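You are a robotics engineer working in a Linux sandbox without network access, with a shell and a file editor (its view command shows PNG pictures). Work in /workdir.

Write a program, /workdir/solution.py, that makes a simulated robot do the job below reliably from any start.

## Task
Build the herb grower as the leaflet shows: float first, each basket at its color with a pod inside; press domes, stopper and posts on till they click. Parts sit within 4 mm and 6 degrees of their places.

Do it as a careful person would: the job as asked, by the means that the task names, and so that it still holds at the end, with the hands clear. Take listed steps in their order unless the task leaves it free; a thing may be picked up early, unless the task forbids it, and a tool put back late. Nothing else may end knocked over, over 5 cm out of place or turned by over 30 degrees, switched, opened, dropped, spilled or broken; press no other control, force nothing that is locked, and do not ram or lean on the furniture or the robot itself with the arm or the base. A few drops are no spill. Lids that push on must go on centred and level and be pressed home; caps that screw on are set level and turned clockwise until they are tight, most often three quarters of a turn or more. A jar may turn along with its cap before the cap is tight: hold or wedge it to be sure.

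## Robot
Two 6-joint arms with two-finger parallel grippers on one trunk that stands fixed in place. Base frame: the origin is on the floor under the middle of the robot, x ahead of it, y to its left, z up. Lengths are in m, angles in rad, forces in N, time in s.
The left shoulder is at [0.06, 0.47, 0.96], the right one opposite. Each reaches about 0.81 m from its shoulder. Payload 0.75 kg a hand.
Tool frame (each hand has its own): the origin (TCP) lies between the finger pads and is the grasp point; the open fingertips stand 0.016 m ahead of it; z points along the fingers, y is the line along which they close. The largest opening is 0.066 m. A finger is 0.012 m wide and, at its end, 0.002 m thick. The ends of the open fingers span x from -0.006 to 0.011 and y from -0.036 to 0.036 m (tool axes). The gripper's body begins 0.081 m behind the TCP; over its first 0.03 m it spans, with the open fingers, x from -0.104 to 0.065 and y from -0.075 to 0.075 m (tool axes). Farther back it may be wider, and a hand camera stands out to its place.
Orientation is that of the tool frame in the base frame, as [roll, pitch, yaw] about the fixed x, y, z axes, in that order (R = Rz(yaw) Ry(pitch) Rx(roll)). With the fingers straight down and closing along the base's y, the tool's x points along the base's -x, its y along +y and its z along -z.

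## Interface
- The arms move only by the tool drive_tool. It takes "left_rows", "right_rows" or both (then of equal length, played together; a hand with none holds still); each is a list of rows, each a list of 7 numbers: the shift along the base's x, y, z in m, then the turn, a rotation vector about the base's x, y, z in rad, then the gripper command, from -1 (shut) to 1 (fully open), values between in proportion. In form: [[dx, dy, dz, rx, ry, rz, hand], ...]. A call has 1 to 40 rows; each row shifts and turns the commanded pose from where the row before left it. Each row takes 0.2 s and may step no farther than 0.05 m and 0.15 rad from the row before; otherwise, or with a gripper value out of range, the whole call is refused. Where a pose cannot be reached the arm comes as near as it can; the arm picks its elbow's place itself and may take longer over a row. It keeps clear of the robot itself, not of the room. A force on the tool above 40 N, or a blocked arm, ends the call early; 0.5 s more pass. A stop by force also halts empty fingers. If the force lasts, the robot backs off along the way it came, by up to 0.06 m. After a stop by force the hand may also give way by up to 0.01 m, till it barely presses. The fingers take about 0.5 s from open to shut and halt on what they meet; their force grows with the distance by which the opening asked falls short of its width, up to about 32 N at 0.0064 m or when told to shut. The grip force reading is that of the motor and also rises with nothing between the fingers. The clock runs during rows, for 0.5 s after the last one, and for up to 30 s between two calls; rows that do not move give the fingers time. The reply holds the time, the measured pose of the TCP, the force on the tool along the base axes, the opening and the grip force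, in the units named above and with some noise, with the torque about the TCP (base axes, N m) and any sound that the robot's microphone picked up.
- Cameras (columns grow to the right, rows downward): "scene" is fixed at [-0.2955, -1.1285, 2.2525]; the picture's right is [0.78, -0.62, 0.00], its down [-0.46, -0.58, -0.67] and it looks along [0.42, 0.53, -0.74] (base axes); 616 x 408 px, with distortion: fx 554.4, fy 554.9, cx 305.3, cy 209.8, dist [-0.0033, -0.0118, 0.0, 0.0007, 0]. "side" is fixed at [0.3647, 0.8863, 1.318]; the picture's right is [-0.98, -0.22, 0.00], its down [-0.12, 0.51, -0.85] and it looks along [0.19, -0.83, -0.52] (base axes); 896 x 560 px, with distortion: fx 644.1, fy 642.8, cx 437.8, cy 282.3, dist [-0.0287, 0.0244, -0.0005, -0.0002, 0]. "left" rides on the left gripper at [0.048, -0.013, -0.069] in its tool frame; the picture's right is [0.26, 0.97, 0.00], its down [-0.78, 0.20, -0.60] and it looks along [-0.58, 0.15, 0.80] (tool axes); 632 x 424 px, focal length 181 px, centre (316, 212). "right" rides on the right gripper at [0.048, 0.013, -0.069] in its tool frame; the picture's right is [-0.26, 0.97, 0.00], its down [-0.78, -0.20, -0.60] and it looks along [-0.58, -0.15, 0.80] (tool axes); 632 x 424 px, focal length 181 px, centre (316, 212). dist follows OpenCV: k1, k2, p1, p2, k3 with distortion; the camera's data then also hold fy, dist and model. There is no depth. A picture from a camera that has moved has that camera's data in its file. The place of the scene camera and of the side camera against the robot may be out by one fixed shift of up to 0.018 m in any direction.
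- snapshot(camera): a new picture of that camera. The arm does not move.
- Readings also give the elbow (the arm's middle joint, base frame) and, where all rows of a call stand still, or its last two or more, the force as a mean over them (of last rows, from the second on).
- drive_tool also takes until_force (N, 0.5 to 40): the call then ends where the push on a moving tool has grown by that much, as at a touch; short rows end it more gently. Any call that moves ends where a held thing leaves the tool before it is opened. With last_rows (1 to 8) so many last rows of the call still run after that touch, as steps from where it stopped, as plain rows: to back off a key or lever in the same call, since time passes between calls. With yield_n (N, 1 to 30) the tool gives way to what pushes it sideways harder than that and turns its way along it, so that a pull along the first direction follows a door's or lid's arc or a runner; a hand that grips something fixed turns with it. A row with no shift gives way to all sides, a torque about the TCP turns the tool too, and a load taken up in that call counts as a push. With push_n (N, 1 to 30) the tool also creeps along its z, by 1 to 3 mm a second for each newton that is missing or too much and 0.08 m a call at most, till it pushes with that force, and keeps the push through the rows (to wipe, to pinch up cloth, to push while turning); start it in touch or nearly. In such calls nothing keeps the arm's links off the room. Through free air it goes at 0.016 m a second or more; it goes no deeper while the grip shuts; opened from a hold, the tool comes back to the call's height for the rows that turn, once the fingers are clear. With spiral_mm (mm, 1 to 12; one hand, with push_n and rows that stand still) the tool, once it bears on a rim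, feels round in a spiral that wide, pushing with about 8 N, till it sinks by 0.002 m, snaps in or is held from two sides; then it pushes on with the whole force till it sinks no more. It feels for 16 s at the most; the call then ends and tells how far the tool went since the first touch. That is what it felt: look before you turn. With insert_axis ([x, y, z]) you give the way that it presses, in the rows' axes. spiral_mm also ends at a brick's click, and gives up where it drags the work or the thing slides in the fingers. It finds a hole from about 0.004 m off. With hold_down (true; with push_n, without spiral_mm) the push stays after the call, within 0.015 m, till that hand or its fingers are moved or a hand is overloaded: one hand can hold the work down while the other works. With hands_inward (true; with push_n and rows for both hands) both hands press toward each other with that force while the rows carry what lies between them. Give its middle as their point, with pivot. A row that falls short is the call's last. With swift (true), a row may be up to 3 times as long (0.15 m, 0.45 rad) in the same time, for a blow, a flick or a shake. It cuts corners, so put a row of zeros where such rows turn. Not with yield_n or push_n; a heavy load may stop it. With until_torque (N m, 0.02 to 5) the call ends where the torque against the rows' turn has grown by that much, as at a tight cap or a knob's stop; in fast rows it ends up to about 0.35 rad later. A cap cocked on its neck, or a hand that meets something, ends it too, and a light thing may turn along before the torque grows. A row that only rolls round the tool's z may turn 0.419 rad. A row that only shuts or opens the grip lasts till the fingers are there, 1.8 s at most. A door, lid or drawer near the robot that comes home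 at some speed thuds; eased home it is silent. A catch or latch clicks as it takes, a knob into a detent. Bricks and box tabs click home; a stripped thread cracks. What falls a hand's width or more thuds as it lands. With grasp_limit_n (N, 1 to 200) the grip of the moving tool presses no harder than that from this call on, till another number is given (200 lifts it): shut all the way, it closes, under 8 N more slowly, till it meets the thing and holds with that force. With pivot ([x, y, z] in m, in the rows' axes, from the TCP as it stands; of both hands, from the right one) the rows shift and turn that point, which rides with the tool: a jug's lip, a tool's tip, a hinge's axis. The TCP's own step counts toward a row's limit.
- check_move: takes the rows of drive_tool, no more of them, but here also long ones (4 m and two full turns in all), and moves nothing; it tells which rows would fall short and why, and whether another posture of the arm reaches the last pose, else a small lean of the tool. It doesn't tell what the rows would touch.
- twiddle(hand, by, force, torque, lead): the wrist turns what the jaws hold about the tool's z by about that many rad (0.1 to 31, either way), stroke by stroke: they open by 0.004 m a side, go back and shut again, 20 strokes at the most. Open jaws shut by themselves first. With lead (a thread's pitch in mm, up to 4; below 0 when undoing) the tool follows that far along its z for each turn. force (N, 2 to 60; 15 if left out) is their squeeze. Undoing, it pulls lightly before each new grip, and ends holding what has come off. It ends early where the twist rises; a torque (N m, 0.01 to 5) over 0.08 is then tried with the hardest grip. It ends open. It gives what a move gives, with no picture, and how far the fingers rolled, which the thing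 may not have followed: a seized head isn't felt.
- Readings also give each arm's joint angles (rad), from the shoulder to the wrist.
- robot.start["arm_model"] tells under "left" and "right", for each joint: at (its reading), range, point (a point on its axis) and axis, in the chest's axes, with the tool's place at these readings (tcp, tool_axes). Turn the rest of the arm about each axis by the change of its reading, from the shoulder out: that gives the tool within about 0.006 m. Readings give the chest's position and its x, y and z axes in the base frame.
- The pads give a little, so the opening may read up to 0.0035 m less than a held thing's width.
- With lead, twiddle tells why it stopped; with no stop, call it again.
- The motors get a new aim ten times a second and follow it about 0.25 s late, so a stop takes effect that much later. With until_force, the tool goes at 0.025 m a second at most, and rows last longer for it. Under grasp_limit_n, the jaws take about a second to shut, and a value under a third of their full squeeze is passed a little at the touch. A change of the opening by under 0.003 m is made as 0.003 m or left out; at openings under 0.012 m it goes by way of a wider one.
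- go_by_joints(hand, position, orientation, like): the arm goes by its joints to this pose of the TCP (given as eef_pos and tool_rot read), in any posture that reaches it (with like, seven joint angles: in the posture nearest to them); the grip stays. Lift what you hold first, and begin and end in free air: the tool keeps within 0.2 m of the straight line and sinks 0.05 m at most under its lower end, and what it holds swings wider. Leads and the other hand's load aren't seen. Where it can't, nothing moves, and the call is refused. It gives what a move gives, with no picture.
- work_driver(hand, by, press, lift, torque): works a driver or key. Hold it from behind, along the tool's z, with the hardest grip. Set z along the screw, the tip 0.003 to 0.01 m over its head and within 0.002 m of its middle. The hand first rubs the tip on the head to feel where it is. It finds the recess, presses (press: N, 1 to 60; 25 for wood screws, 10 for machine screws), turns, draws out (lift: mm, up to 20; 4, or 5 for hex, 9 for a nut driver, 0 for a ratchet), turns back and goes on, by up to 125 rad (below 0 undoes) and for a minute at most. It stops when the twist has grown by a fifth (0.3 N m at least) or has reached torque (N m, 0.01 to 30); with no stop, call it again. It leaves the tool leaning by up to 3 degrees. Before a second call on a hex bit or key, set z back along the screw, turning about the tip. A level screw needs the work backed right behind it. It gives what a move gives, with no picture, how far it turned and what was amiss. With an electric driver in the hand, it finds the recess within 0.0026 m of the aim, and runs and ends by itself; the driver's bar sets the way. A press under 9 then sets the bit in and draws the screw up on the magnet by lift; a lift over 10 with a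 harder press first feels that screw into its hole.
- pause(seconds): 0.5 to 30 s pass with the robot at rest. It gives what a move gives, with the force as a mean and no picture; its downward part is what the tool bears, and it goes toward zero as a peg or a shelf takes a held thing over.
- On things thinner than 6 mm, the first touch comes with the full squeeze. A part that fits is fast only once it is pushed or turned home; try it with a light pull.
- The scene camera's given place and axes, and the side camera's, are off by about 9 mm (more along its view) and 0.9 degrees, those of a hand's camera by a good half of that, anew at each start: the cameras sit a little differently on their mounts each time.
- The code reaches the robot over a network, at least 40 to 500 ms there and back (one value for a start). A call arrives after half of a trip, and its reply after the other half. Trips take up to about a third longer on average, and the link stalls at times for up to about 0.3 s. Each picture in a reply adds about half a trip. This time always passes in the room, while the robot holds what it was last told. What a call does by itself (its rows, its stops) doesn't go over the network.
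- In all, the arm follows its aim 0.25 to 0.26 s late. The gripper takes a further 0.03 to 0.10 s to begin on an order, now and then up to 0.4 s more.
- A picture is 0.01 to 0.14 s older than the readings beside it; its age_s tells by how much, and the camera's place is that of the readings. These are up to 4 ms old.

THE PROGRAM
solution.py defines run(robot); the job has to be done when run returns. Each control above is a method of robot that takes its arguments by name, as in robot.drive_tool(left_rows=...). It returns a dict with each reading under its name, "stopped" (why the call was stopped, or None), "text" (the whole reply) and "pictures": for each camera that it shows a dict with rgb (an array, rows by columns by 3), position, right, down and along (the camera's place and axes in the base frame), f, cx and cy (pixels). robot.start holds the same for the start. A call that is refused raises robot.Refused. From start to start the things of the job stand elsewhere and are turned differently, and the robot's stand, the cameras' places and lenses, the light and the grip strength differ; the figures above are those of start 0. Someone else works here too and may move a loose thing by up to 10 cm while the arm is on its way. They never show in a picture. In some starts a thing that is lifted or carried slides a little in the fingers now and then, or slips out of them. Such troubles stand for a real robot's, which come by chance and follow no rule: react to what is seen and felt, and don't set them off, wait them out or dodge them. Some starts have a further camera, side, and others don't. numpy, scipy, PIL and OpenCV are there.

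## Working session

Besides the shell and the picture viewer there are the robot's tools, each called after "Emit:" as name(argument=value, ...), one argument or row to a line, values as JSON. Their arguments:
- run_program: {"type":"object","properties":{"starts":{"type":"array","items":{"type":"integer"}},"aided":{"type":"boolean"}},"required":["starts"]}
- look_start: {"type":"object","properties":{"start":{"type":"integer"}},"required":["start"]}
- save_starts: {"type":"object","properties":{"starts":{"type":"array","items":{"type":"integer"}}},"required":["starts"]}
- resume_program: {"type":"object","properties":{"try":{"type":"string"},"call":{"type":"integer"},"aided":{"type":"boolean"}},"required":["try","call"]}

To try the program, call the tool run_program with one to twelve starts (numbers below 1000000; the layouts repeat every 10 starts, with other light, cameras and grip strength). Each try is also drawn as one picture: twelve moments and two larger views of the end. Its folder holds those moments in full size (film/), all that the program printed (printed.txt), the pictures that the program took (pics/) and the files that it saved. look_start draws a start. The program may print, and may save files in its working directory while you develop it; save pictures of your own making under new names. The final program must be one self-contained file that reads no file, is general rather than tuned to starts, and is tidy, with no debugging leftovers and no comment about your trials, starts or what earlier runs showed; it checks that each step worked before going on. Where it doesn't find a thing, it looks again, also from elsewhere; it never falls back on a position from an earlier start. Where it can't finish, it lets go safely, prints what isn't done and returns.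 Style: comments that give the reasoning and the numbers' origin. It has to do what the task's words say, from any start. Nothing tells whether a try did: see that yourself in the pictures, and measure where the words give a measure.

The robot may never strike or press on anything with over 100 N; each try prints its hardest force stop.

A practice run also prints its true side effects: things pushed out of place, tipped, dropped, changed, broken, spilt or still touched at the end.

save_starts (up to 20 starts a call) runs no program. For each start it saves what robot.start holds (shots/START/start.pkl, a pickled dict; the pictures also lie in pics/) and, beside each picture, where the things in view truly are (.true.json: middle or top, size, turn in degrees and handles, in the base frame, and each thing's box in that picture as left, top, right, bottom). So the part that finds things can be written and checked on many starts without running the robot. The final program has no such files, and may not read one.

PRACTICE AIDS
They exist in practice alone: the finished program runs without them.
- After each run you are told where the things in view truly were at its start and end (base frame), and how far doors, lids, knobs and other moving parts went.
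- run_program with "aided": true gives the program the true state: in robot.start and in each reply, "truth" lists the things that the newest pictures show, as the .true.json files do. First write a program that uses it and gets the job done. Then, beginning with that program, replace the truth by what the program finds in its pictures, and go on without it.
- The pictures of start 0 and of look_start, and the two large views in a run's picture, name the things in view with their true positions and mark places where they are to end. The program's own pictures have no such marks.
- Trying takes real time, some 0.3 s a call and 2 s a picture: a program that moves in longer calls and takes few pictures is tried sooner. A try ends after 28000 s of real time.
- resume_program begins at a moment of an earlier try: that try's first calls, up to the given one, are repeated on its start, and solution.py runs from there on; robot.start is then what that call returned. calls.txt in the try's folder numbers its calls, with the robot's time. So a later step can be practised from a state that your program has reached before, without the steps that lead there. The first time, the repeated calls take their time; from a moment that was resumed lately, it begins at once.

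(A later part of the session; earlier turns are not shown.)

```bash
cd /workdir && cat src/c_parts.py src/f_room.py
```

```text
# The kit and its two trays, as measured in close pictures. Weights are in N. Most feet have a
# 2 mm chamfer, so the lowest edge that shows lies that much above the support.
EAR_X, EAR_TOP, RIM, FLOOR, PLATE = 141, 50, 66, 6, 8
FLANGE, COLLAR, POST_PIN, POST_SHOULDER, PLUG = 43, 46, 18, 158, 8.5
CONE_TIP = -45.5            # where the line through a basket's foot and flange meets its axis
STEM_HOLE, FILL_HOLE = (103, 22), (103, -22)
BASKET_HOLES = [(x, 8) for x in (-100, -48, 4, 56)]
LABELS = [(x, -34) for x, _ in BASKET_HOLES]
RACK_HOLES = [(x, -92) for x in (-114, -38, 38, 114)]
SOCKETS = [(-50, -105), (50, -105)]
TROUGH = Shape(Slab(2, RIM, rounded(260, 110, 11), rounded(249, 99, 6)),
               Turned(ring(35.5, 30, FLOOR, 40), *STEM_HOLE),
               *[Turned(ring(26.4, 10, 2, EAR_TOP), x) for x in (-EAR_X, EAR_X)],
               hidden=[Slab(0, FLOOR, rounded(256, 106, 9))],
               grasps=[pinch([x, y, RIM - 10], heading + flip, tilt, 10, 5.5, 24)
                       for x, y, heading in [(x, y, 0) for x in range(-100, 101, 25) for y in (-52.2, 52.2)]
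                       + [(x, y, 90) for x in (-127.2, 127.2) for y in (-27, 27)]
                       for flip in (0, 180) for tilt in range(-40, 41, 10)])
# The deck is wider than the hand, so a finger goes into each of two neighbouring holes.
DECK = Shape(Slab(2, PLATE, rounded(260, 110, 11), circle(10.5, *STEM_HOLE), circle(23, *FILL_HOLE),
                  *[circle(34, *hole) for hole in BASKET_HOLES]),
             marks=[lines_at(rounded(45.5, 25.5, 0.1, *label), PLATE) for label in LABELS], weight=1.2, rests=[(0, 20)],
             grasps=[pinch([x + 26, y, 4], heading, tilt, 11, 18.5, 19, ((x + 26) / 80) ** 2)
                     for x, y in BASKET_HOLES[:3] for heading in (-90, 90) for tilt in range(-40, 41, 10)])
LAMP = Shape(Slab(2, 14, rounded(310, 40, 11), circle(9.6, -EAR_X), circle(9.6, EAR_X)), weight=1.2, rests=[(0, 20)],
             grasps=[pinch([x, 0, 7], heading, tilt, 10, 40, 16, (x / 22) ** 2)
                     for x in range(-40, 41, 10) for heading in (0, 180) for tilt in range(-40, 41, 10)])
BASKET = Shape(Turned([(0, 0), (11.1, 0.7), (15.6, FLANGE), (21.4, FLANGE), (21.4, COLLAR), (17.4, COLLAR), (17.4, 58),
                       (14.2, 58), (13.3, FLANGE), (9, 3), (0, 3)]), rests=[(0, 8), (76, 2), (180, 2)],
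               grasps=round_grasps(COLLAR + 2.5, 34.8, (FLANGE + 1.5, 42.8), (12, 26)), squeeze=12)
POD = Shape(Turned([(0, 0), (6.5, 0), (8.4, 2), (12.4, 46.5), (0, 47)]), marks=[lines_at(circle(6), 47.5)],
            rests=[(0, 6), (85, 4), (180, 4)], grasps=round_grasps(35, 24.5, (38, 24.5), (14, 20)), squeeze=6)
DOME = Shape(Turned([(0, 0), (20.1, 0)] + [(20.2 * np.cos(a), 13 + 20.2 * np.sin(a)) for a in np.arange(0, 90, 10) * DEG]
                    + [(0, 33.2)]), marks=[lines_at(circle(35.2), 0)], clear=True, rests=[(0, 6), (180, 4)],
             grasps=round_grasps(3, 41), pushes=pushes_on(32), squeeze=30)
FLOAT = Shape(Turned([(0, 0), (11.5, 0), (13.5, 2), (13.5, 20.5), (3.7, 22.5), (3.7, 84), (0, 84)]), rests=[(0, 6), (90, 2)],
              grasps=round_grasps(66, 7.4, (45, 7.4), (11, 27)), squeeze=15)
STOPPER = Shape(Turned([(0, 0), (9.8, 0), (11.7, 2), (11.7, PLUG), (14.7, PLUG), (14.7, 21), (0, 22)]),
                rests=[(0, 4), (90, 2), (180, 4)], grasps=round_grasps(PLUG + 2, 29.4, (14, 29.4)), pushes=pushes_on(21.5))
# Tilted far back, the camera would look down the post and not see how it sits in the fingers.
POST = Shape(Turned([(0, 0), (4.3, 0), (4.3, POST_PIN), (7.4, POST_PIN), (7.4, POST_SHOULDER), (4.2, POST_SHOULDER),
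                     (4.2, 172.5), (2.5, 174.5), (0, 174.5)]), weight=0.5, rests=[(0, 6), (90, 2)],
             grasps=round_grasps(110, 14.8, (100, 14.8), back=10), pushes=pushes_on(POST_SHOULDER + 2.5, 8.4))
LEAFLET = Shape(Slab(-2, 0, rounded(306, 422, 0.1, 153)))       # it stands at 61 degrees
SMALL_TRAY = Shape(Slab(0, 8, rounded(330, 250, 14)),
                   Slab(50, 54, rounded(310, 52, 0.1, 0, -92), *[circle(34, *hole) for hole in RACK_HOLES]),
                   *[Turned(ring(32, 21, 8, 22), x, -22) for x, _ in RACK_HOLES],
                   hidden=[Slab(8, 50, rounded(6, 52, 0.1, x, -92)) for x in (-152, 152)])
LARGE_TRAY = Shape(Slab(0, 8, rounded(330, 250, 14)), *[Turned(ring(23, 11, 8, 25.5), *socket) for socket in SOCKETS],
                   hidden=[Slab(8, 20, rounded(8, 180, 0.1, x, 20)) for x in (-107, 107)])


# ---------------------------------------------------------------- moving among things

TABLE = 0.74                # the worktop's nominal height; it is measured again after the survey
HEADINGS = np.arange(-180, 180, 15) * DEG


def hand_spheres(opening, side):
    """The hand as spheres in the tool frame (rows of x, y, z and radius), from its outline in pictures."""
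    rows = []
    for z in (15, 12, 8, 3, -3, -10, -19, -30, -44, -61):
        radius = np.interp(z, (-72, -40, 16), (12, 9.5, 1))
        back, front = np.interp(z, (-40, 16), (-23, -1.5)), np.interp(z, (-40, 16), (28, 6.5))
        rows += [(x, y * (opening / MM / 2 + radius), z, radius)
                 for x in np.linspace(back + radius, front - radius, 3) for y in (1, -1)]
    rows += [(x, y * (opening / MM / 2 + 24), z, 13) for x in (-4, 12) for y in (1, -1) for z in (-49, -66)]
    rows += [(x, y, -85, 14) for x in (-10, 13) for y in range(-63, 64, 21)]            # the fingers' rail
    rows += [(52, -13 * side, -80, 18), (35, -13 * side, -100, 20)]                     # camera
    rows += [(x, y, -115, 24) for x in (-102, -80, -50) for y in (-8, 8)]               # bracket
    rows += [(-15, 0, z, 32) for z in (-120, -150, -180, -205)]                         # motor and wrist
    return np.array(rows) * MM


class Room:
    """What stands on the table, and the ways round it."""

    def __init__(self):
        self.table = TABLE
        self.things = []
        self.work = []          # the trough and what is mounted on it
        self.stands = []        # the seats that can hold a post upright

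    def move_work(self, before, after):
        for thing in self.work:
            thing.pose = after @ inverse(before) @ thing.pose

    def distance(self, points, without=(), table=True):
        """Distances from points to the nearest thing, good up to 5 cm."""
        flat = points.reshape(-1, 3)
        distance = flat[:, 2] - self.table if table else np.ones(len(flat))
        for thing in self.things:
            if thing not in without:
                near = norm(flat - thing.middle) < thing.shape.radius + 0.05
                if near.any():
                    distance[near] = np.minimum(distance[near], thing.distance(flat[near], 0.05))
        return distance.reshape(points.shape[:-1])

    def clearance(self, arm, q, opening, without=(), loaded=False, table=True):
        """The least distance of the arm, and if loaded of what it holds, from all else."""
        T, joints, _ = arm.links(q)
        spheres = hand_spheres(opening, arm.side)
        if loaded and arm.held:
            spheres = np.vstack([spheres, np.c_[carry(arm.hold, arm.held.shape.skin), 0 * arm.held.shape.skin[:, 0]]])
        share = np.linspace(0, 1, 6)[:, None]
        forearm = joints[..., 2:3, :] * share + joints[..., 3:4, :] * (1 - share)
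        points = np.concatenate([carry(T, spheres[:, :3]), forearm], -2)
        return (self.distance(points, [*without, arm.held], table) - np.r_[spheres[:, 3], [0.035] * 6]).min(-1)

    def way(self, arm, goal, opening):
        """Paths from where the arm is to joint angles: the shortest that keeps 15 mm from everything.
        Where it must, the hand rises, and draws in toward the shoulder to be able to."""
        def raised(q, height, inward):
            T = arm.fk(q)
            home = unit((arm.shoulder - T[:3, 3]) * [1, 1, 0])
            options = arm.ik(shifted(T, max(0, height - T[2, 3]) * UP + home * (inward + np.arange(0, 0.2, 0.01))[:, None]))
            return options[np.argmax(arm.slack(options) > 0)]

        ends = self.clearance(arm, np.array([arm.q, goal]), opening, loaded=True)
        best, best_score = None, -np.inf
        for inward, height in itertools.product((0, 0.06, 0.14), self.table + np.arange(0, 0.38, 0.04)):
            up, down = raised(arm.q, height, inward), raised(goal, height, inward)
            paths = [arm.line(arm.fk(up)), arm.swing(down, up), arm.line(arm.fk(goal), arm.fk(down))]
            q = np.vstack(paths)
            if arm.slack(q).min() < min(0, arm.slack(arm.q)) - 0.03 or np.abs(np.diff(q, axis=0)).max() > 0.2:
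                continue
            # Near its ends a way need not be freer than they are.
            tcp = arm.fk(q)[:, :3, 3]
            wanted = np.minimum(15 * MM, (ends - 1.5 * MM + 0.2 * norm(tcp[:, None] - tcp[[0, -1]])).min(1))
            spare = min(0, (self.clearance(arm, q, opening, loaded=True) - wanted).min())
            score = 100 * spare - norm(np.diff(tcp, axis=0)).sum()
            if score > best_score:
                best, best_score, best_spare = [path for path in paths if len(path) > 1] or paths[-1:], score, spare
            if spare == 0:
                break
        if best is None or best_spare < -6 * MM:
            raise Trouble(f"there is no free way for the {arm.name} arm")
        return best

    def travel(self, arm, target):
        # Empty fingers take the opening last asked for as they set out.
        paths = self.way(arm, arm.ik(target), arm.opening if arm.held else (arm.grip + 1) / 2 * FULL_OPENING)
        stop = arm.follow(*paths, pace=0.03 if arm.held else 0.045)
        if stop:
            raise Trouble(f"the {arm.name} arm was stopped on its way ({stop})")

    def lookouts(self, arm, point, distance):
        """Tool poses that show a point in the clear top of the picture from about a distance."""
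        heading, tilt, far = (a.ravel() for a in np.meshgrid(HEADINGS, np.arange(-15, 50, 15) * DEG, distance * np.array([1, 1.3])))
        R = tool_axes(heading, tilt)
        sight = R @ arm.stated_mount[:3, :3] @ unit(np.array([0, -0.62, 1]))
        T = pose(point - far[:, None] * sight - R @ arm.stated_mount[:3, 3], R)
        keep = arm.slack(arm.ik(T)) > 0.03
        keep[keep] = self.clearance(arm, arm.ik(T[keep]), arm.opening, loaded=True) > 0.025
        return T[keep], sight[keep], far[keep]

    def in_sight(self, arm, T, thing):
        """The points of a thing's edges that a picture from a tool pose would show."""
        others = [other.at(T @ arm.hold) if other is arm.held else other for other in self.things]
        return arm.imagine(T).edges(thing, others)[0]

    def look_at(self, arm, thing, distance, earlier=()):
        """A picture that shows much of a thing, from a side that the earlier pictures did not show."""
        T, sight, far = self.lookouts(arm, thing.middle, distance)
        if not len(T):
            raise Trouble(f"the {arm.name} hand cannot look at the {thing.name}")
        score = -0.12 * np.abs(arm.ik(T) - arm.q).max(-1) - 3 * far - 0.3 * norm(sight[:, :2])
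        if earlier:
            score += np.min([norm(sight - unit(thing.middle - view.eye)) + 0.15 * norm(T[:, :3, 0] - view.tool[:3, 0])
                             for view in earlier], axis=0)
        best = np.argsort(-score)[:30 if thing.shape.round else 90]
        shown = np.array([len(self.in_sight(arm, T[k], thing)) for k in best])
        self.travel(arm, T[best[np.argmax(score[best] + (1 if thing.shape.round else 3) * shown / (shown.max() + 1))]])
        return arm.look()
```

```bash
cd /workdir && ls runs | tail -30; for r in runs/019_start342 runs/018_start322 runs/017_start302; do [ -d $r ] && echo == $r && grep -n -E "pull\?|pinch|===== lamp|pick lamp|place lamp|in hand lamp|locate lamp|above|seated\? lamp|lamp off|TROUBLE" $r/out.txt | awk -F: 'BEGIN{p=0} /pull|pinch/{print} /===== lamp/{p=1} p{print}' | cut -c1-220 | head -30; done
```

```text
017_start306
017_start307
017_start308
017_start309
017_start317
017_start319
018_start320
018_start321
018_start322
018_start323
018_start324
018_start325
018_start326
018_start327
018_start328
018_start329
018_start333
018_start334
019_start340
019_start341
019_start342
019_start343
019_start344
019_start345
019_start346
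019_start347
019_start348
019_start349
019_start353
019_start354
== runs/019_start342
33:134 pull? worst inf 3.75 [-100.   20.    0.    0.    0.   30.]
34:134 pinch right 2.1 -42.74 [ 49.8 -52.2  62.5]
42:164 pull? worst inf 4.42 [-20.  20.   0.   0.   0.   0.]
43:164 pinch left 0.23 0.35 [-27.4 -52.2  62. ]
51:197 pull? worst 4.77 3.8 [-0. 20.  0.  0.  0.  0.]
52:197 pinch right 0.39 -1.98 [127.2  29.4  62. ]
61:230 pull? worst 4.73 4.73 [-0. -0.  0.  0.  0.  0.]
680:1518 ===== lamp bar
681:1531 locate lamp bar 0.84 0.52 lean 0.37 [629.7 285.1 766.8] [-1.  -0.2  1.4]
684:1531 pick lamp bar left 5.03
690:1542 pick lamp bar left 5.07
695:1555 pick lamp bar left 5.01
700:1572 in hand lamp bar 0 0.76 0.15 first 0.76 0.15 [-0.4 -0.1 -0.4] [ 0.4 -0.3  0.2] w 39.3
703:1572 place lamp bar left True 3.7
704:1583 in hand lamp bar 13 0.77 0.15 first 0.6 0.18 [ 3.3 -0.6  4.5] [ 2.4 -2.3  1.8] w 39.3
708:1589 above (0, 0) [ 1.  -1.1 25.4 -7.8 -3.8  5.2] tilt 37.03
717:1629 in hand lamp bar 0 0.65 0.1 first 0.65 0.1 [0.7 0.1 0.7] [-0.9  0.5 -1.2] w 39.3
724:1648 locate lamp bar 0.91 0.27 lean 4.18 [485.2  28.1 946.8] [ 0.9 -0.6  9.6]
727:1648 seated? lamp bar [-0.9 -2.2  9.3] 4.18 [-18.1   1.8]
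728:1648 pick lamp bar right 4.29
734:1662 seated? lamp bar [-7.3 -6.6  9.8] 4.18 [-18.1   1.8]
735:1662 pick lamp bar right 4.92
740:1676 seated? lamp bar [-9.  -6.   9.9] 4.18 [-18.1   1.8]
741:1676 pick lamp bar right 4.94
742:1688 locate lamp bar 0.95 0.19 lean 3.71 [483.9  29.9 947. ] [-1.3  1.8  0.2]
745:1688 seated? lamp bar [-10.4  -4.1  10.1] 3.71 [-13.9   1.9]
746:1688 pick lamp bar right 4.5
752:1704 in hand lamp bar 0 0.69 0.16 first 0.69 0.16 [-0.3  0.5 -0.1] [-0.5 -0.5 -0.1] w 39.3
755:1704 place lamp bar right True 3.31
756:1707 in hand lamp bar 0 0.74 0.13 first 0.74 0.13 [-0.1  0.7  0.1] [-0.2 -0.   0.4] w 39.3
== runs/018_start322
33:126 pull? worst inf 3.77 [-100.   20.    0.    0.    0.   30.]
34:126 pinch right 2.08 -42.23 [ 49.8 -52.2  62.5]
42:161 pull? worst inf 3.81 [-20.  40.   0.   0.   0.   0.]
43:161 pinch left 0.13 0.33 [-52.4 -52.2  62. ]
51:197 pull? worst 3.84 3.84 [-0. -0.  0.  0.  0.  0.]
868:1755 ===== lamp bar
869:1766 locate lamp bar 0.93 0.56 lean 0.22 [629.8 284.6 766.9] [-0.5 -0.4  1.3]
872:1766 pick lamp bar left 4.62
878:1776 pick lamp bar left 4.6
883:1787 pick lamp bar left 4.59
889:1806 in hand lamp bar 0 0.7 0.2 first 0.7 0.2 [-0.6 -0.  -0.6] [ 0.3 -0.4  0.5] w 39.2
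892:1806 place lamp bar left True 3.46
893:1814 in hand lamp bar 0 0.67 0.26 first 0.67 0.26 [-0.5 -0.2 -0.4] [ 0.1  0.2 -0.1] w 39.2
897:1820 above (0, 0) [ 0.6 -0.3 23.8 -8.4  3.3  2.7] tilt 39.89
904:1846 in hand lamp bar 0 0.75 0.22 first 0.75 0.22 [0.1 0.2 0. ] [-0.1  0.2  0.1] w 39.2
911:1863 seated? lamp bar [-0.6 -0.7  0.3] 1.26 [-0.   0.9]
912:1863 lamp off [ 1.2  1.3 -0. ]
== runs/017_start302
33:140 pull? worst inf 3.75 [-100.   20.    0.    0.    0.   30.]
34:140 pinch right 2.09 -42.24 [ 49.8 -52.2  62.5]
43:177 pull? worst inf 4.4 [-20.  20.   0.   0.   0.   0.]
44:177 pinch left 0.23 0.39 [-27.4 -52.2  62. ]
52:212 pull? worst 4.54 3.68 [-0. 20.  0.  0.  0.  0.]
53:212 pinch right 0.39 -1.97 [127.2  29.4  62. ]
62:251 pull? worst 4.12 4.12 [-0. -0.  0.  0.  0.  0.]
702:1665 ===== lamp bar
703:1678 locate lamp bar 0.86 0.54 lean 0.18 [629.4 285.1 767.8] [-0.5 -0.4  1.4]
706:1678 pick lamp bar left 5.25
712:1689 pick lamp bar left 5.11
717:1700 pick lamp bar left 5.2
722:1718 in hand lamp bar 1 0.78 0.26 first 0.56 0.24 [-0.6 -0.8 -0.4] [ 0.5 -1.   0.1] w 39.2
725:1718 place lamp bar left True 4.03
726:1729 in hand lamp bar 0 0.64 0.22 first 0.64 0.22 [-1.1 -0.1 -1.2] [-0.5 -1.1 -0.3] w 39.2
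730:1733 above (0, 0) [ 0.4 -0.4 23.4 -4.5  2.3 -0.1] tilt 37.47
735:1749 in hand lamp bar 0 0.74 0.31 first 0.74 0.31 [0.2 0.1 0.2] [ 0.  -1.6 -0.1] w 39.2
742:1764 seated? lamp bar [-0.7 -2.4  1.5] 1.34 [-2.1  0.9]
743:1764 lamp off [ 0.7  2.9 -0. ]
754:1801 lamp off [-0.5 -1.3 -0. ]
```

```bash
cd /workdir && cat src/c_shape.py | sed -n 130,203p; cat src/b_arm.py
```

```text
        height = low + (6 * along + TIP_REACH) * across
        grasps.append(pinch([0, 0, height], 0, tilt, 6 * across - short, width, cost=short / 8))
    return grasps + [pinch([0, 0, height], 0, side * tilt, 5, diameter, cost=0.2)
                     for height, diameter in girths for tilt in range(75, 151, 15) for side in (1, -1)]


def pushes_on(height, width=0):
    """Ways to press on a round thing at a height: the lower corner of the fingertips bears on its axis,
    or, with the fingers shut on a pin of that width, on the shoulder beside the pin."""
    return [Grasp(pose((height * UP - R @ (TIP + [np.clip(tilt / 3, -TIP_REACH, TIP_REACH), 0, 0])) * MM, R), width * MM, 3 * width * MM)
            for tilt in range(-40, 41, 5) for R in [tool_axes(0, tilt * DEG)]]


class Shape:
    """A part's solids and the lines printed on it. Its origin is the middle of its foot. rests lists
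    the ways it may be found: by how many degrees it leans, and how high its support usually is."""

    def __init__(self, *solids, marks=(), hidden=(), clear=False, weight=0.1, rests=((0, 0),), grasps=(), pushes=(), squeeze=32):
        self.solids, self.clear, self.weight = solids + tuple(hidden), clear, weight
        self.grasps, self.pushes, self.squeeze = list(grasps), list(pushes), squeeze
        self.shown, self.rests = solids, [(lean * DEG, height * MM) for lean, height in rests]
        self.round = len(solids) == 1 and isinstance(solids[0], Turned)
        self.lines = np.vstack([solid.lines for solid in solids] + list(marks))
        corners = np.vstack([solid.box for solid in self.solids]) * MM
        self.box = np.array([corners.min(0), corners.max(0)])
        self.middle, self.height = self.box.mean(0), self.box[1, 2]
        self.radius = norm(self.box[1] - self.middle)
        # Points all over it, some 8 mm apart, to tell what it would touch.
        points = np.vstack([self.lines[:, :3]] + [solid.limbs(np.array([*eye, 0]))[:, :3]
                                                   for solid in solids for eye in ((1, 0), (0, 1))])
        self.skin = points[np.unique(np.round(points / (8 * MM)), axis=0, return_index=True)[1]]

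    def distance(self, points):
        return np.min([solid.distance(points) for solid in self.solids], axis=0)

    def edges(self, eye):
        return np.vstack([self.lines] + [solid.limbs(eye) for solid in self.shown])

    def resting(self, spot, lean=0.0, yaw=0.0):
        """Its pose with its middle over a spot of a level surface, leaning toward the yaw."""
        R = turn(2, yaw) @ turn(1, lean)
        lowest = (self.lines[:, :3] @ turn(1, lean)[2]).min() if lean else 0
        return pose(spot - R @ self.middle * [1, 1, 0] - lowest * UP, R)


class Thing:
    def __init__(self, name, shape, paints=(), T=None, riders=()):
        self.name, self.shape, self.paints, self.pose = name, shape, paints, T
        self.riders = riders    # what is mounted on it, with poses in its frame
        self.views = []         # close pictures of it where it is now
        self.clicked, self.presses = False, 0
        self.askew = False      # it may sit otherwise than believed, so it has to be set down and taken anew
        self.rested = False     # it has been set down on a level place
        self.doubts = 0         # how often a close look found it less clearly than usual

    def seen_by(self, arm):
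        """The two arms disagree by a few millimetres, so each measures for itself what it handles."""
        return len(self.views) > 1 and self.views[0].arm is arm

    def at(self, T):
        return Thing(self.name, self.shape, self.paints, T, self.riders)

    @property
    def middle(self):
        return place(self.pose, self.shape.middle)

    def distance(self, points, beyond=0.02):
        """Signed distances of points from the thing; for those farther off, just a bound."""
        local = (points - self.pose[:3, 3]) @ self.pose[:3, :3]
        distance = np.maximum(self.shape.box[0] - local, local - self.shape.box[1]).max(-1)
        near = distance < beyond
        if near.any():
            distance[near] = self.shape.distance(local[near])
        return distance


# ---------------------------------------------------------------- the arms

# Link lengths as in robot.start["arm_model"]: upper arm (with its sideways kink), forearm, hand.
UPPER_ARM = np.array([0.0595, 0.0, 0.300])
FOREARM, HAND = 0.300, 0.1997
# The model's joint ranges less a margin. The elbow stays bent and the wrist kinked, because a
# straight one turns a millimetre of command into a large swing of the joints.
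JOINT_RANGE = np.array([[-2.0, 2.0], [-1.7, 1.222], [0.50, 2.9], [-1.5, 1.5], [0.22, 2.12], [-2.97, 2.97]])
# The joints are position servos with dry friction. Their stiffness is in N m/rad; the rest is from
# moving them to and fro in free air: the lead (rad) by which a command must run ahead before a joint
# follows, and how that lead and the joint's sag grow with each N m of the arm's own weight.
STIFFNESS = np.array([43.0, 200.0, 230.0, 10.4, 37.0, 10.4])
LEAD = np.array([2.6, 4.3, 7.7, 2.2, 2.8, 3.0]) * 1e-3
LEAD_PER_TORQUE = np.array([0, 1.25, 0, 0, 0, 0]) * 1e-3
SAG_PER_TORQUE = np.array([0, 2.6, 2.0, 7.0, 5.0, 0]) * 1e-3
FULL_OPENING = 0.066


class Arm:
    """One arm. All poses and joint angles that pass in and out of this class are the true ones,
    that is the readings corrected by the calibration."""

    def __init__(self, robot, name):
        self.robot, self.name = robot, name
        self.side = s = 1 if name == "left" else -1
        self.stated_shoulder = np.add(robot.start["arm_model"][name]["point"][1], robot.start["chest position"])
        self.stated_mount = pose([0.04775, -0.01266 * s, -0.06938], Rotation.from_matrix(np.transpose(
            [[0.2561 * s, 0.9666, 0], [-0.7761, 0.2056 * s, -0.5962], [-0.5763, 0.1528 * s, 0.8028]])).as_matrix())
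        self.errors = np.zeros(15)              # what the calibration finds; see ARM_ERRORS
        self.picture, self.camera_shifts = robot.start["pictures"][name], []
        self.paints = None                      # the paints as its camera sees them
        self.grip = 1.0
        # The thing in the hand; its pose in the tool frame, by the latest picture and as it was
        # taken; the move that took it.
        self.held, self.hold, self.first_hold, self.took = None, None, None, None
        self.clicks = 0                         # how many have been heard
        self.take_reading(robot.start)
        self.lose_command()

    # -- kinematics

    @property
    def shoulder(self):
        return self.stated_shoulder + self.errors[12:]

    def links(self, q):
        """Tool pose, and a point on and the direction of each joint's axis."""
        q = np.asarray(q, float)
        s = -self.side              # the left arm is the right one's mirror image
        waist = turn(2, s * q[..., 0])
        upper = waist @ turn(1, q[..., 1])
        fore = upper @ turn(1, q[..., 2])
        rolled = fore @ turn(2, s * q[..., 3])
        hand = rolled @ turn(1, q[..., 4]) @ turn(2, s * q[..., 5])
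        elbow = self.shoulder + upper @ UPPER_ARM
        wrist = elbow + FOREARM * fore[..., 2]
        shoulder = np.broadcast_to(self.shoulder, wrist.shape)
        points = np.stack([shoulder, shoulder, elbow, wrist, wrist, wrist], -2)
        axes = np.stack([s * waist[..., 2], waist[..., 1], waist[..., 1],
                         s * fore[..., 2], rolled[..., 1], s * hand[..., 2]], -2)
        return pose(wrist + HAND * hand[..., 2], hand), points, axes

    def fk(self, q):
        return self.links(q)[0]

    def ik(self, T):
        """Joint angles for tool poses, elbow up; beyond reach the elbow comes out straight."""
        s = -self.side
        wrist = T[..., :3, 3] - HAND * T[..., :3, 2] - self.shoulder
        upper, kink = norm(UPPER_ARM), np.arctan2(UPPER_ARM[0], UPPER_ARM[2])
        bend = np.arccos(np.clip(((wrist ** 2).sum(-1) - upper ** 2 - FOREARM ** 2) / (2 * upper * FOREARM), -1, 1))
        azimuth = np.arctan2(wrist[..., 1], wrist[..., 0])
        lift = (np.arctan2(norm(wrist[..., :2]), wrist[..., 2])
                - np.arctan2(FOREARM * np.sin(bend), upper + FOREARM * np.cos(bend)))
        M = np.swapaxes(turn(2, azimuth) @ turn(1, lift + bend), -1, -2) @ T[..., :3, :3]
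        return np.stack([s * azimuth, lift - kink, bend + kink, s * np.arctan2(M[..., 1, 2], M[..., 0, 2]),
                         np.arccos(np.clip(M[..., 2, 2], -1, 1)), s * np.arctan2(M[..., 2, 1], -M[..., 2, 0])], -1)

    def slack(self, q):
        """How far joint angles stay inside their ranges; below 0 they are out of reach."""
        read = q - self.errors[:6]
        return np.minimum(read - JOINT_RANGE[:, 0], JOINT_RANGE[:, 1] - read).min(-1)

    def camera_at(self, read, errors):
        """The hand camera's pose at these joint readings if the arm had these errors."""
        T = self.fk(read + errors[..., :6]) @ nudged(self.stated_mount, errors[..., 6:12])
        return shifted(T, errors[..., 12:] - self.errors[12:])

    def give(self, q, force, at=(0, 0, 0)):
        """How far the joints yield to a force on a point of the tool frame."""
        T, points, axes = self.links(q)
        return (np.cross(place(T, at)[..., None, :] - points, force[..., None, :]) * axes).sum(-1) / STIFFNESS

    def rest(self, q):
        """How far beyond its command each joint comes to rest, and by how much more or less through friction."""
        T, points, axes = self.links(q)
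        elbow, wrist = points[..., 2, :], points[..., 3, :]
        torque = 0
        for joint, middle, weight in ((1, (self.shoulder + elbow) / 2, 7.8), (2, (elbow + wrist) / 2, 7.8),
                                      (5, place(T, [0, 0, -0.11]), 8.8)):
            moment = (np.cross(middle[..., None, :] - points, -weight * UP) * axes).sum(-1)
            torque = torque + moment * (np.arange(6) <= joint)
        load = self.give(q, -self.held.shape.weight * UP) if self.held else 0
        return SAG_PER_TORQUE * torque + load, LEAD + LEAD_PER_TORQUE * np.abs(torque)

    # -- readings

    def take_reading(self, reply):
        self.reply = reply
        # The position reading is finer than the joints', the joints' turn finer than the angles'.
        joints = np.delete(reply[self.name + "_joint angles"], 2)
        self.read = self.ik(pose(reply[self.name + "_eef_pos"] + self.errors[12:], self.fk(joints)[:3, :3]))
        self.opening = reply[self.name + "_grip_width"]
        if self.held:
            self.held.pose = self.tool @ self.hold

    @property
    def q(self):
        return self.read + self.errors[:6]

    @property
    def tool(self):
        return self.fk(self.q)

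    @property
    def tcp(self):
        return self.tool[:3, 3]

    def listen(self, reply):
        self.clicks += bool(re.search("heard:.*(snap|click)", reply["text"]))
        return reply

    def look(self):
        self.picture = picture = self.listen(self.robot.snapshot(camera=self.name))["pictures"][self.name]
        axes = Rotation.from_matrix(np.transpose([picture["right"], picture["down"], picture["along"]])).as_matrix()
        stated = pose(picture["position"], axes) @ inverse(self.stated_mount)
        # The camera's stated place is the freshest reading there is, but for a fixed shift.
        self.camera_shifts.append(stated[:3, 3] - self.reply[self.name + "_eef_pos"])
        return View(self, picture, self.ik(shifted(stated, self.errors[12:] - np.median(self.camera_shifts, 0))))

    def imagine(self, T):
        """The view from another tool pose, to tell what it would show; its pixels mean nothing."""
        return View(self, self.picture, self.ik(T) - self.errors[:6])

    # -- commands

    def lose_command(self):
        """Rows count from the robot's last command, which it does not tell. At first and after a
        stop it is only known to be near the tool; the next moves show where."""
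        self.command = self.read - self.rest(self.read)[0]
        self.command_variance = 20.0            # in units of one move's own scatter, squared
        self.drag = np.zeros(6)                 # which way each joint was last pulled, -1 to 1

    def send(self, commands, grip=None, **options):
        """Plays joint commands, one a row, with a new grip from the second row on. Returns the text
        of what ended the call early, if anything."""
        poses = [self.fk(self.command)]
        for T in self.fk(commands):
            last = poses[-1]
            step = gap(last, T)
            pieces = int(max(norm(step[:3]) / 0.048, norm(step[3:]) / 0.145)) + 1
            poses += [nudged(last, step * k / pieces) for k in range(1, pieces + 1)]
        poses = np.array(poses)
        rows = np.c_[gap(poses[:-1], poses[1:]).round(7), np.full(len(poses) - 1, self.grip)]
        if grip is not None:
            rows[1:, 6] = self.grip = grip
        self.command = commands[-1]
        for part in np.array_split(rows, (len(rows) + 39) // 40):
            reply = self.listen(self.robot.drive_tool(**{self.name + "_rows": part.tolist()}, **options))
            self.take_reading(reply)
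            if reply["stopped"] or "out of reach" in reply["text"]:
                self.lose_command()
                return reply["stopped"] or "out of reach"
        return None

    def paced(self, start, path, pace):
        """A path cut into rows of pace metres, easing in and out."""
        path = np.vstack([start, path])
        steps = gap(self.fk(path[:-1]), self.fk(path[1:]))
        length = np.r_[0, np.cumsum(np.maximum(norm(steps[:, :3]), 0.33 * norm(steps[:, 3:])) + 1e-9)]
        marks = [0.0]
        while marks[-1] < length[-1]:
            done = marks[-1]
            marks.append(done + min(pace, 5 * MM + 1.2 * done, 2 * MM + 0.55 * (length[-1] - done)))
        return np.transpose([np.interp(marks[1:], length, angles) for angles in path.T])

    def follow(self, *paths, pace=0.03, free=True, push=0):
        """Runs along paths of joint angles, each joint's command leading by its friction. In free air
        the place where the arm comes to rest corrects the idea of where the command lies. push adds
        to the commands, to press."""
        rows = self.q[None]
        for path in paths:
            rows = np.vstack([rows, self.paced(rows[-1], path, pace)])
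        rows = rows - self.errors[:6]
        # A joint turns round only for more than 1 mrad, which is about the noise of its reading.
        drags, turning = [], rows[0]
        for row in rows[1:]:
            moved = (np.abs(row - turning) > 1e-3) | ((row - turning) * self.drag > 0) & (np.abs(self.drag) == 1)
            self.drag = np.where(moved, np.sign(row - turning), self.drag)
            turning = np.where(moved, row, turning)
            drags.append(self.drag)
        sag, lead = self.rest(rows[1:])
        commands = rows[1:] - sag + lead * np.array(drags) + push
        start = self.read
        stop = self.send(np.vstack([commands, commands[-1]]))
        if free and not stop:
            # Only a joint that did move tells where its command is; one that stuck only bounds it.
            miss = self.read - rows[-1]
            slid = ((self.read - start) * self.drag > 1.5e-3) | (miss * self.drag < 0)
            beyond = miss - np.clip(miss, lead[-1] * (self.drag - 1), lead[-1] * (self.drag + 1))
            gain = self.command_variance / (self.command_variance + 1)
            self.command = self.command + gain * np.where(slid, miss, beyond)
            self.command_variance = gain + 0.04
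        return stop

    def line(self, target, start=None):
        """Joint angles along the straight way to a tool pose."""
        start = self.tool if start is None else start
        step = gap(start, target)
        count = int(max(norm(step[:3]) / 0.005, norm(step[3:]) / 0.03)) + 1
        return self.ik(nudged(start, step * np.linspace(0, 1, count + 1)[1:, None]))

    def swing(self, q, start=None):
        """Joint angles along the way that turns each joint evenly."""
        start = self.q if start is None else start
        return np.linspace(start, q, int(np.abs(q - start).max() / 0.025) + 2)[1:]

    def settle(self, target, within=1.0 * MM, tries=3):
        """Corrects the last millimetres to a pose in free air. Each move scatters by 0.7 mm."""
        for _ in range(tries):
            miss = gap(self.tool, target)
            if norm(miss[:2]) < within and abs(miss[2]) < 2 * within and norm(miss[3:]) < 12 * within:
                break
            self.follow(self.line(target), pace=0.008)

    def press(self, over, force, at):
        """Bears down with a force, at a point of the tool frame, keeping over a pose. The joints'
        commands run ahead by just what that force bends them, so that nothing pushes sideways."""
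        target = shifted(over, (self.tcp[2] - over[2, 3] - 1.5 * MM) * UP)
        return self.follow(self.line(target), pace=1 * MM, free=False, push=self.give(self.q, -force * UP, at))

    def ease(self, grip=None, **options):
        """Takes the joints' commands back to where friction alone holds the arm still."""
        self.drag = np.zeros(6)
        return self.send(np.tile(self.read - self.rest(self.read)[0], (4, 1)), grip, **options)

    def set_opening(self, width):
        self.ease(float(np.clip(2 * width / FULL_OPENING - 1, -1, 1)))

    def shut(self, force):
        self.ease(-1.0, grasp_limit_n=force)
```

```bash
cd /workdir && grep -h -E "in hand (lamp bar|deck) [1-9]" runs/01[5789]_*/out.txt | cut -d' ' -f2- | sed 's/in hand //' | awk '{print}' | grep lamp | cut -c1-120; echo; grep -c "in hand lamp bar 0" runs/01[5789]_*/out.txt | awk -F: '{s+=$2} END{print s}'; cat dev/w7.py
```

```text
lamp bar 13 0.88 0.43 first 0.39 0.43 [-1.8  0.1  4.8] [-0.2  0.5 -0.1] w 39.4
lamp bar 14 0.79 0.38 first 0.59 0.35 [-0.4  0.3  2.2] [0.1 0.1 0. ] w 39.5
lamp bar 14 0.84 0.42 first 0.52 0.32 [ 0.6 -0.5 -4.1] [0.1 0.3 0.1] w 39.5
lamp bar 5 0.92 0.41 first 0.56 0.43 [-0.  -0.1  0. ] [ 0.1 -0.8  0.2] w 39.3
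lamp bar 1 0.78 0.26 first 0.56 0.24 [-0.6 -0.8 -0.4] [ 0.5 -1.   0.1] w 39.2
lamp bar 1 0.85 0.25 first 0.55 0.21 [-0.1 -0.2 -0.6] [-0.2  0.2  0.1] w 39.3
lamp bar 5 0.91 0.39 first 0.56 0.37 [0.  0.  0.3] [ 0.  -0.6  0.1] w 39.2
lamp bar 14 0.85 0.37 first 0.48 0.32 [0.1 0.3 0.3] [-0.4 -0.9 -0. ] w 39.3
lamp bar 13 0.79 0.23 first 0.43 0.31 [-0.  -0.1  4.2] [-0.   0.2 -0.2] w 39.3
lamp bar 14 0.89 0.42 first 0.57 0.31 [-1.3 -0.1  4.9] [0.1 0.1 0.2] w 39.3
lamp bar 13 0.77 0.15 first 0.6 0.18 [ 3.3 -0.6  4.5] [ 2.4 -2.3  1.8] w 39.3
lamp bar 2 0.79 0.19 first 0.48 0.18 [-0.1  0.3  0. ] [-0.   3.   0.1] w 39.3
lamp bar 2 0.77 0.12 first 0.65 0.08 [0.3 0.  0.3] [0.5 2.8 0.2] w 39.3
lamp bar 16 0.78 0.38 first 0.6 0.4 [-0.   0.1  1.1] [ 0.2 -0.7  0.1] w 39.3

124
from nv import *
import glob
def tr(L,n): 
    x=[t for t in L or [] if t['name']==n]; return x[0] if x else None
E=[]
for d in sorted(glob.glob('/workdir/runs/'+sys.argv[1]+'_start*')):
    r=Run(d); M=r.find('measure','lamp')[-2:]
    if not M: continue
    L=r.P[M[-1]['k']]['truth']; a,b,c=tr(L,'lamp bar'),tr(L,'planting deck'),tr(L,'stoneware trough')
    if not(a and b): continue
    R=dict(M[-1]['room']); Q=turn(2,-heading_of(R['deck'])); true=(Q@(np.array(a['centre'])-b['centre']))[:2]*1000
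    out=[]
    for ms in([M[0]],[M[1]],M):
        V=[r.scene(m)[0] for m in ms]; O=[mk(*x) for x in M[-1]['room']]; lamp=[t for t in O if t.shape is LAMP][0]; deck=[t for t in O if t.shape is DECK][0]
        fit(deck,V,spread(deck,4,1.5,0,1),O); fit(lamp,V,spread(lamp,4,1.5,.5,2),O); out.append((Q@(lamp.middle-deck.middle))*1000)
    old=(Q@(R['lamp bar'][:3,3]-R['deck'][:3,3]))[:2]*1000
    print(d[-11:],'true',true,'deck-trough',(Q@(np.array(b['centre'])-c['centre']))[:2]*1000 if c else None,'old',old,*out); E.append([old-true,(out[0]+out[1])[:2]/2-true,out[2][:2]-true])
print(np.sqrt((np.array(E)**2).mean(0)).round(2).tolist())
```

```bash
cd /workdir && sed -n 700,790p runs/019_start342/out.txt | cut -c1-170
```

```text
1572 in hand lamp bar 0 0.76 0.15 first 0.76 0.15 [-0.4 -0.1 -0.4] [ 0.4 -0.3  0.2] w 39.3
1572   [172] held
1572 picked lamp bar askew False False -0.7 0.76
1572 place lamp bar left True 3.7
1583 in hand lamp bar 13 0.77 0.15 first 0.6 0.18 [ 3.3 -0.6  4.5] [ 2.4 -2.3  1.8] w 39.3
1583   [173] held
1583 confirm deck hidden
1583   [173] line up
1589 above (0, 0) [ 1.  -1.1 25.4 -7.8 -3.8  5.2] tilt 37.03
1590 lower 10.5 15.55 [ -0.3  -2.   13.7 -10.8   4.9   6.7] [2.2, -0.8, 4.7]
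1592 lower 10.5 14.04 [ -0.8  -2.1  12.1 -11.5   4.9   5. ] [12.2, -8.0, 8.2]
1602 rub [-0.9 -0.3  8.4  6.4 -8.8 -4.7]
1604 lower -4.0 5.96 [ -0.3  -2.7   3.4 -19.3  -7.2  -1.2] [7.0, -5.0, 8.9]
1615 rub [ -2.2  -3.    3.4   0.2 -10.   -9. ]
1616 lower -4.0 5.79 [ -1.1  -4.    3.3 -20.5 -10.4  -5.4] [6.2, -5.0, 10.1]
1627 rub [ -2.5  -4.8   3.2  -0.4 -12.4 -13.2]
1629 lower -4.0 4.67 [ -2.7  -3.8   3.3 -13.7 -13.7  -8.6] [19.7, -14.5, 3.8]
1629 in hand lamp bar 0 0.65 0.1 first 0.65 0.1 [0.7 0.1 0.7] [-0.9  0.5 -1.2] w 39.3
1629   [174] held
1629 short 2.56 [ -2.7  -3.8   3.3 -13.7 -13.7  -8.6]
1643 confirm deck 0.93 1 [ 0.1  0.2 -0.7] [-0.   0.2  0. ]
1643 confirm lamp bar 0.56 1 [-1.2 -1.4 -1. ] [ 0.5 -2.2  0.5]
1643   [176] measure
1643   [176] measure
1648 locate lamp bar 0.91 0.27 lean 4.18 [485.2  28.1 946.8] [ 0.9 -0.6  9.6]
1648   [178] inspect
1648   [178] inspect
1648 seated? lamp bar [-0.9 -2.2  9.3] 4.18 [-18.1   1.8]
1648 pick lamp bar right 4.29
1662 confirm deck 0.94 1 [-0.9 -0.2  0.1] [0.1 0.  0.2]
1662 confirm large tray 0.85 1 [-2.2 -0.8  0.7] [0.  0.  0.3]
1662 find post False 1.43 0.82 [526.6 164.4 770.8] [ 5.4  3.3 56.9]
1662   [180] measure
1662   [180] measure
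1662 seated? lamp bar [-7.3 -6.6  9.8] 4.18 [-18.1   1.8]
1662 pick lamp bar right 4.92
1676 confirm deck 0.96 1 [ 0.2  0.1 -0.4] [-0.2  0.1 -0.1]
1676 find post False 2.23 0.87 [ 442.3 -103.9  772.9] [ 1.5 -0.7 57.3]
1676   [182] measure
1676   [182] measure
1676 seated? lamp bar [-9.  -6.   9.9] 4.18 [-18.1   1.8]
1676 pick lamp bar right 4.94
1688 locate lamp bar 0.95 0.19 lean 3.71 [483.9  29.9 947. ] [-1.3  1.8  0.2]
1688   [184] inspect
1688   [184] inspect
1688 seated? lamp bar [-10.4  -4.1  10.1] 3.71 [-13.9   1.9]
1688 pick lamp bar right 4.5
1693 confirm lamp bar 0.86 1 [ 0.8 -0.3 -0. ] [-0.   0.2 -0. ]
1693   [185] hover
1698 down [-0.6  1.7  1.5  6.1  3.4  4.2] tilt 42.55
1700 down [-0.5  0.1  0.4  1.4  3.9 -1.7] tilt 42.55
1702 shut lamp bar 39.3 40.0 32.5 [-0.4  0.1  0.3  1.9  5.1 -3.1]
1704 in hand lamp bar 0 0.69 0.16 first 0.69 0.16 [-0.3  0.5 -0.1] [-0.5 -0.5 -0.1] w 39.3
1704   [186] held
1704 picked lamp bar askew False False -0.7 0.69
1704 place lamp bar right True 3.31
1707 in hand lamp bar 0 0.74 0.13 first 0.74 0.13 [-0.1  0.7  0.1] [-0.2 -0.   0.4] w 39.3
1707   [187] held
1707 confirm deck 0.84 1 [0.1 0.1 0. ] [0. 0. 0.]
1707   [187] line up
1713 above (0, 0) [-0.3  0.9 21.7  2.   2.5 -3.4] tilt 39.47
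1715 lower 10.5 21.81 [ 0.6  2.9 18.5 20.5 -5.5 -0.6] [9.2, 10.2, 9.4]
1716 lower 10.5 21.77 [ 0.3  2.4 18.6 19.7 -5.1 -2.8] [-7.3, -7.1, 2.8]
1728 rub [ 2.2 -1.5 19.1  3.8 -4.  -0.3]
1730 lower -4.0 26.15 [  3.9   2.   18.6  42.9 -22.   -6.7] [4.5, 2.8, 13.3]
1730 in hand lamp bar 0 0.79 0.06 first 0.79 0.06 [0.2 0.2 0.2] [0.3 2.9 0.5] w 39.3
1730   [188] held
1730 short 19.08 [  3.9   2.   18.6  42.9 -22.   -6.7]
1734 in hand lamp bar 2 0.79 0.19 first 0.48 0.18 [-0.1  0.3  0. ] [-0.   3.   0.1] w 39.3
1734   [189] held
1734 confirm deck hidden
1734   [189] line up
1737 above (0, 0) [ 0.5 -0.1 22.3  1.7  3.4  1.9] tilt 42.47
1739 lower 10.5 21.49 [  2.    2.   18.4  15.8 -13.7  -4.3] [9.9, 7.9, 9.6]
1740 lower 10.5 22.05 [  1.5   1.8  18.5  20.3 -10.6  -4.5] [10.3, 8.9, 7.7]
1751 rub [ 0.6 -1.7 18.7  0.1 -3.4 -5.5]
1754 lower -4.0 25.31 [  3.1   2.9  18.2  39.5 -23.6 -10.5] [6.8, 5.7, 15.1]
1754 in hand lamp bar 2 0.77 0.12 first 0.65 0.08 [0.3 0.  0.3] [0.5 2.8 0.2] w 39.3
1754   [190] held
1754 short 18.65 [  3.1   2.9  18.2  39.5 -23.6 -10.5]
1756 TROUBLE the lamp bar does not go in
1759 in hand lamp bar 0 0.79 0.11 first 0.79 0.11 [-0.1  0.  -0.1] [0.3 0.1 0.2] w 39.3
1759   [191] held
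1764 lower 3.0 7.97 [ 0.5  0.   8.   6.5 -5.7  0.2] [2.5, 2.0, 6.4]
1765 lower 3.0 7.97 [ 0.6  0.1  8.   7.2 -7.2  0.7] [-0.9, -2.3, 4.9]
1765 set down [ 0.6  0.1  8.   7.2 -7.2  0.7] [485.1  29.8 939. ]
1771 confirm lamp bar 0.38 1 [ 1.1 -0.2 -0.1] [ 0.5 -0.7  1.1]
1771   [192] set down
1777 locate deck 0.89 0.41 lean 0.46 [484.6  30.6 811.1] [-0.8 -0.   0.5]
1777   [194] inspect
1777   [194] inspect
```

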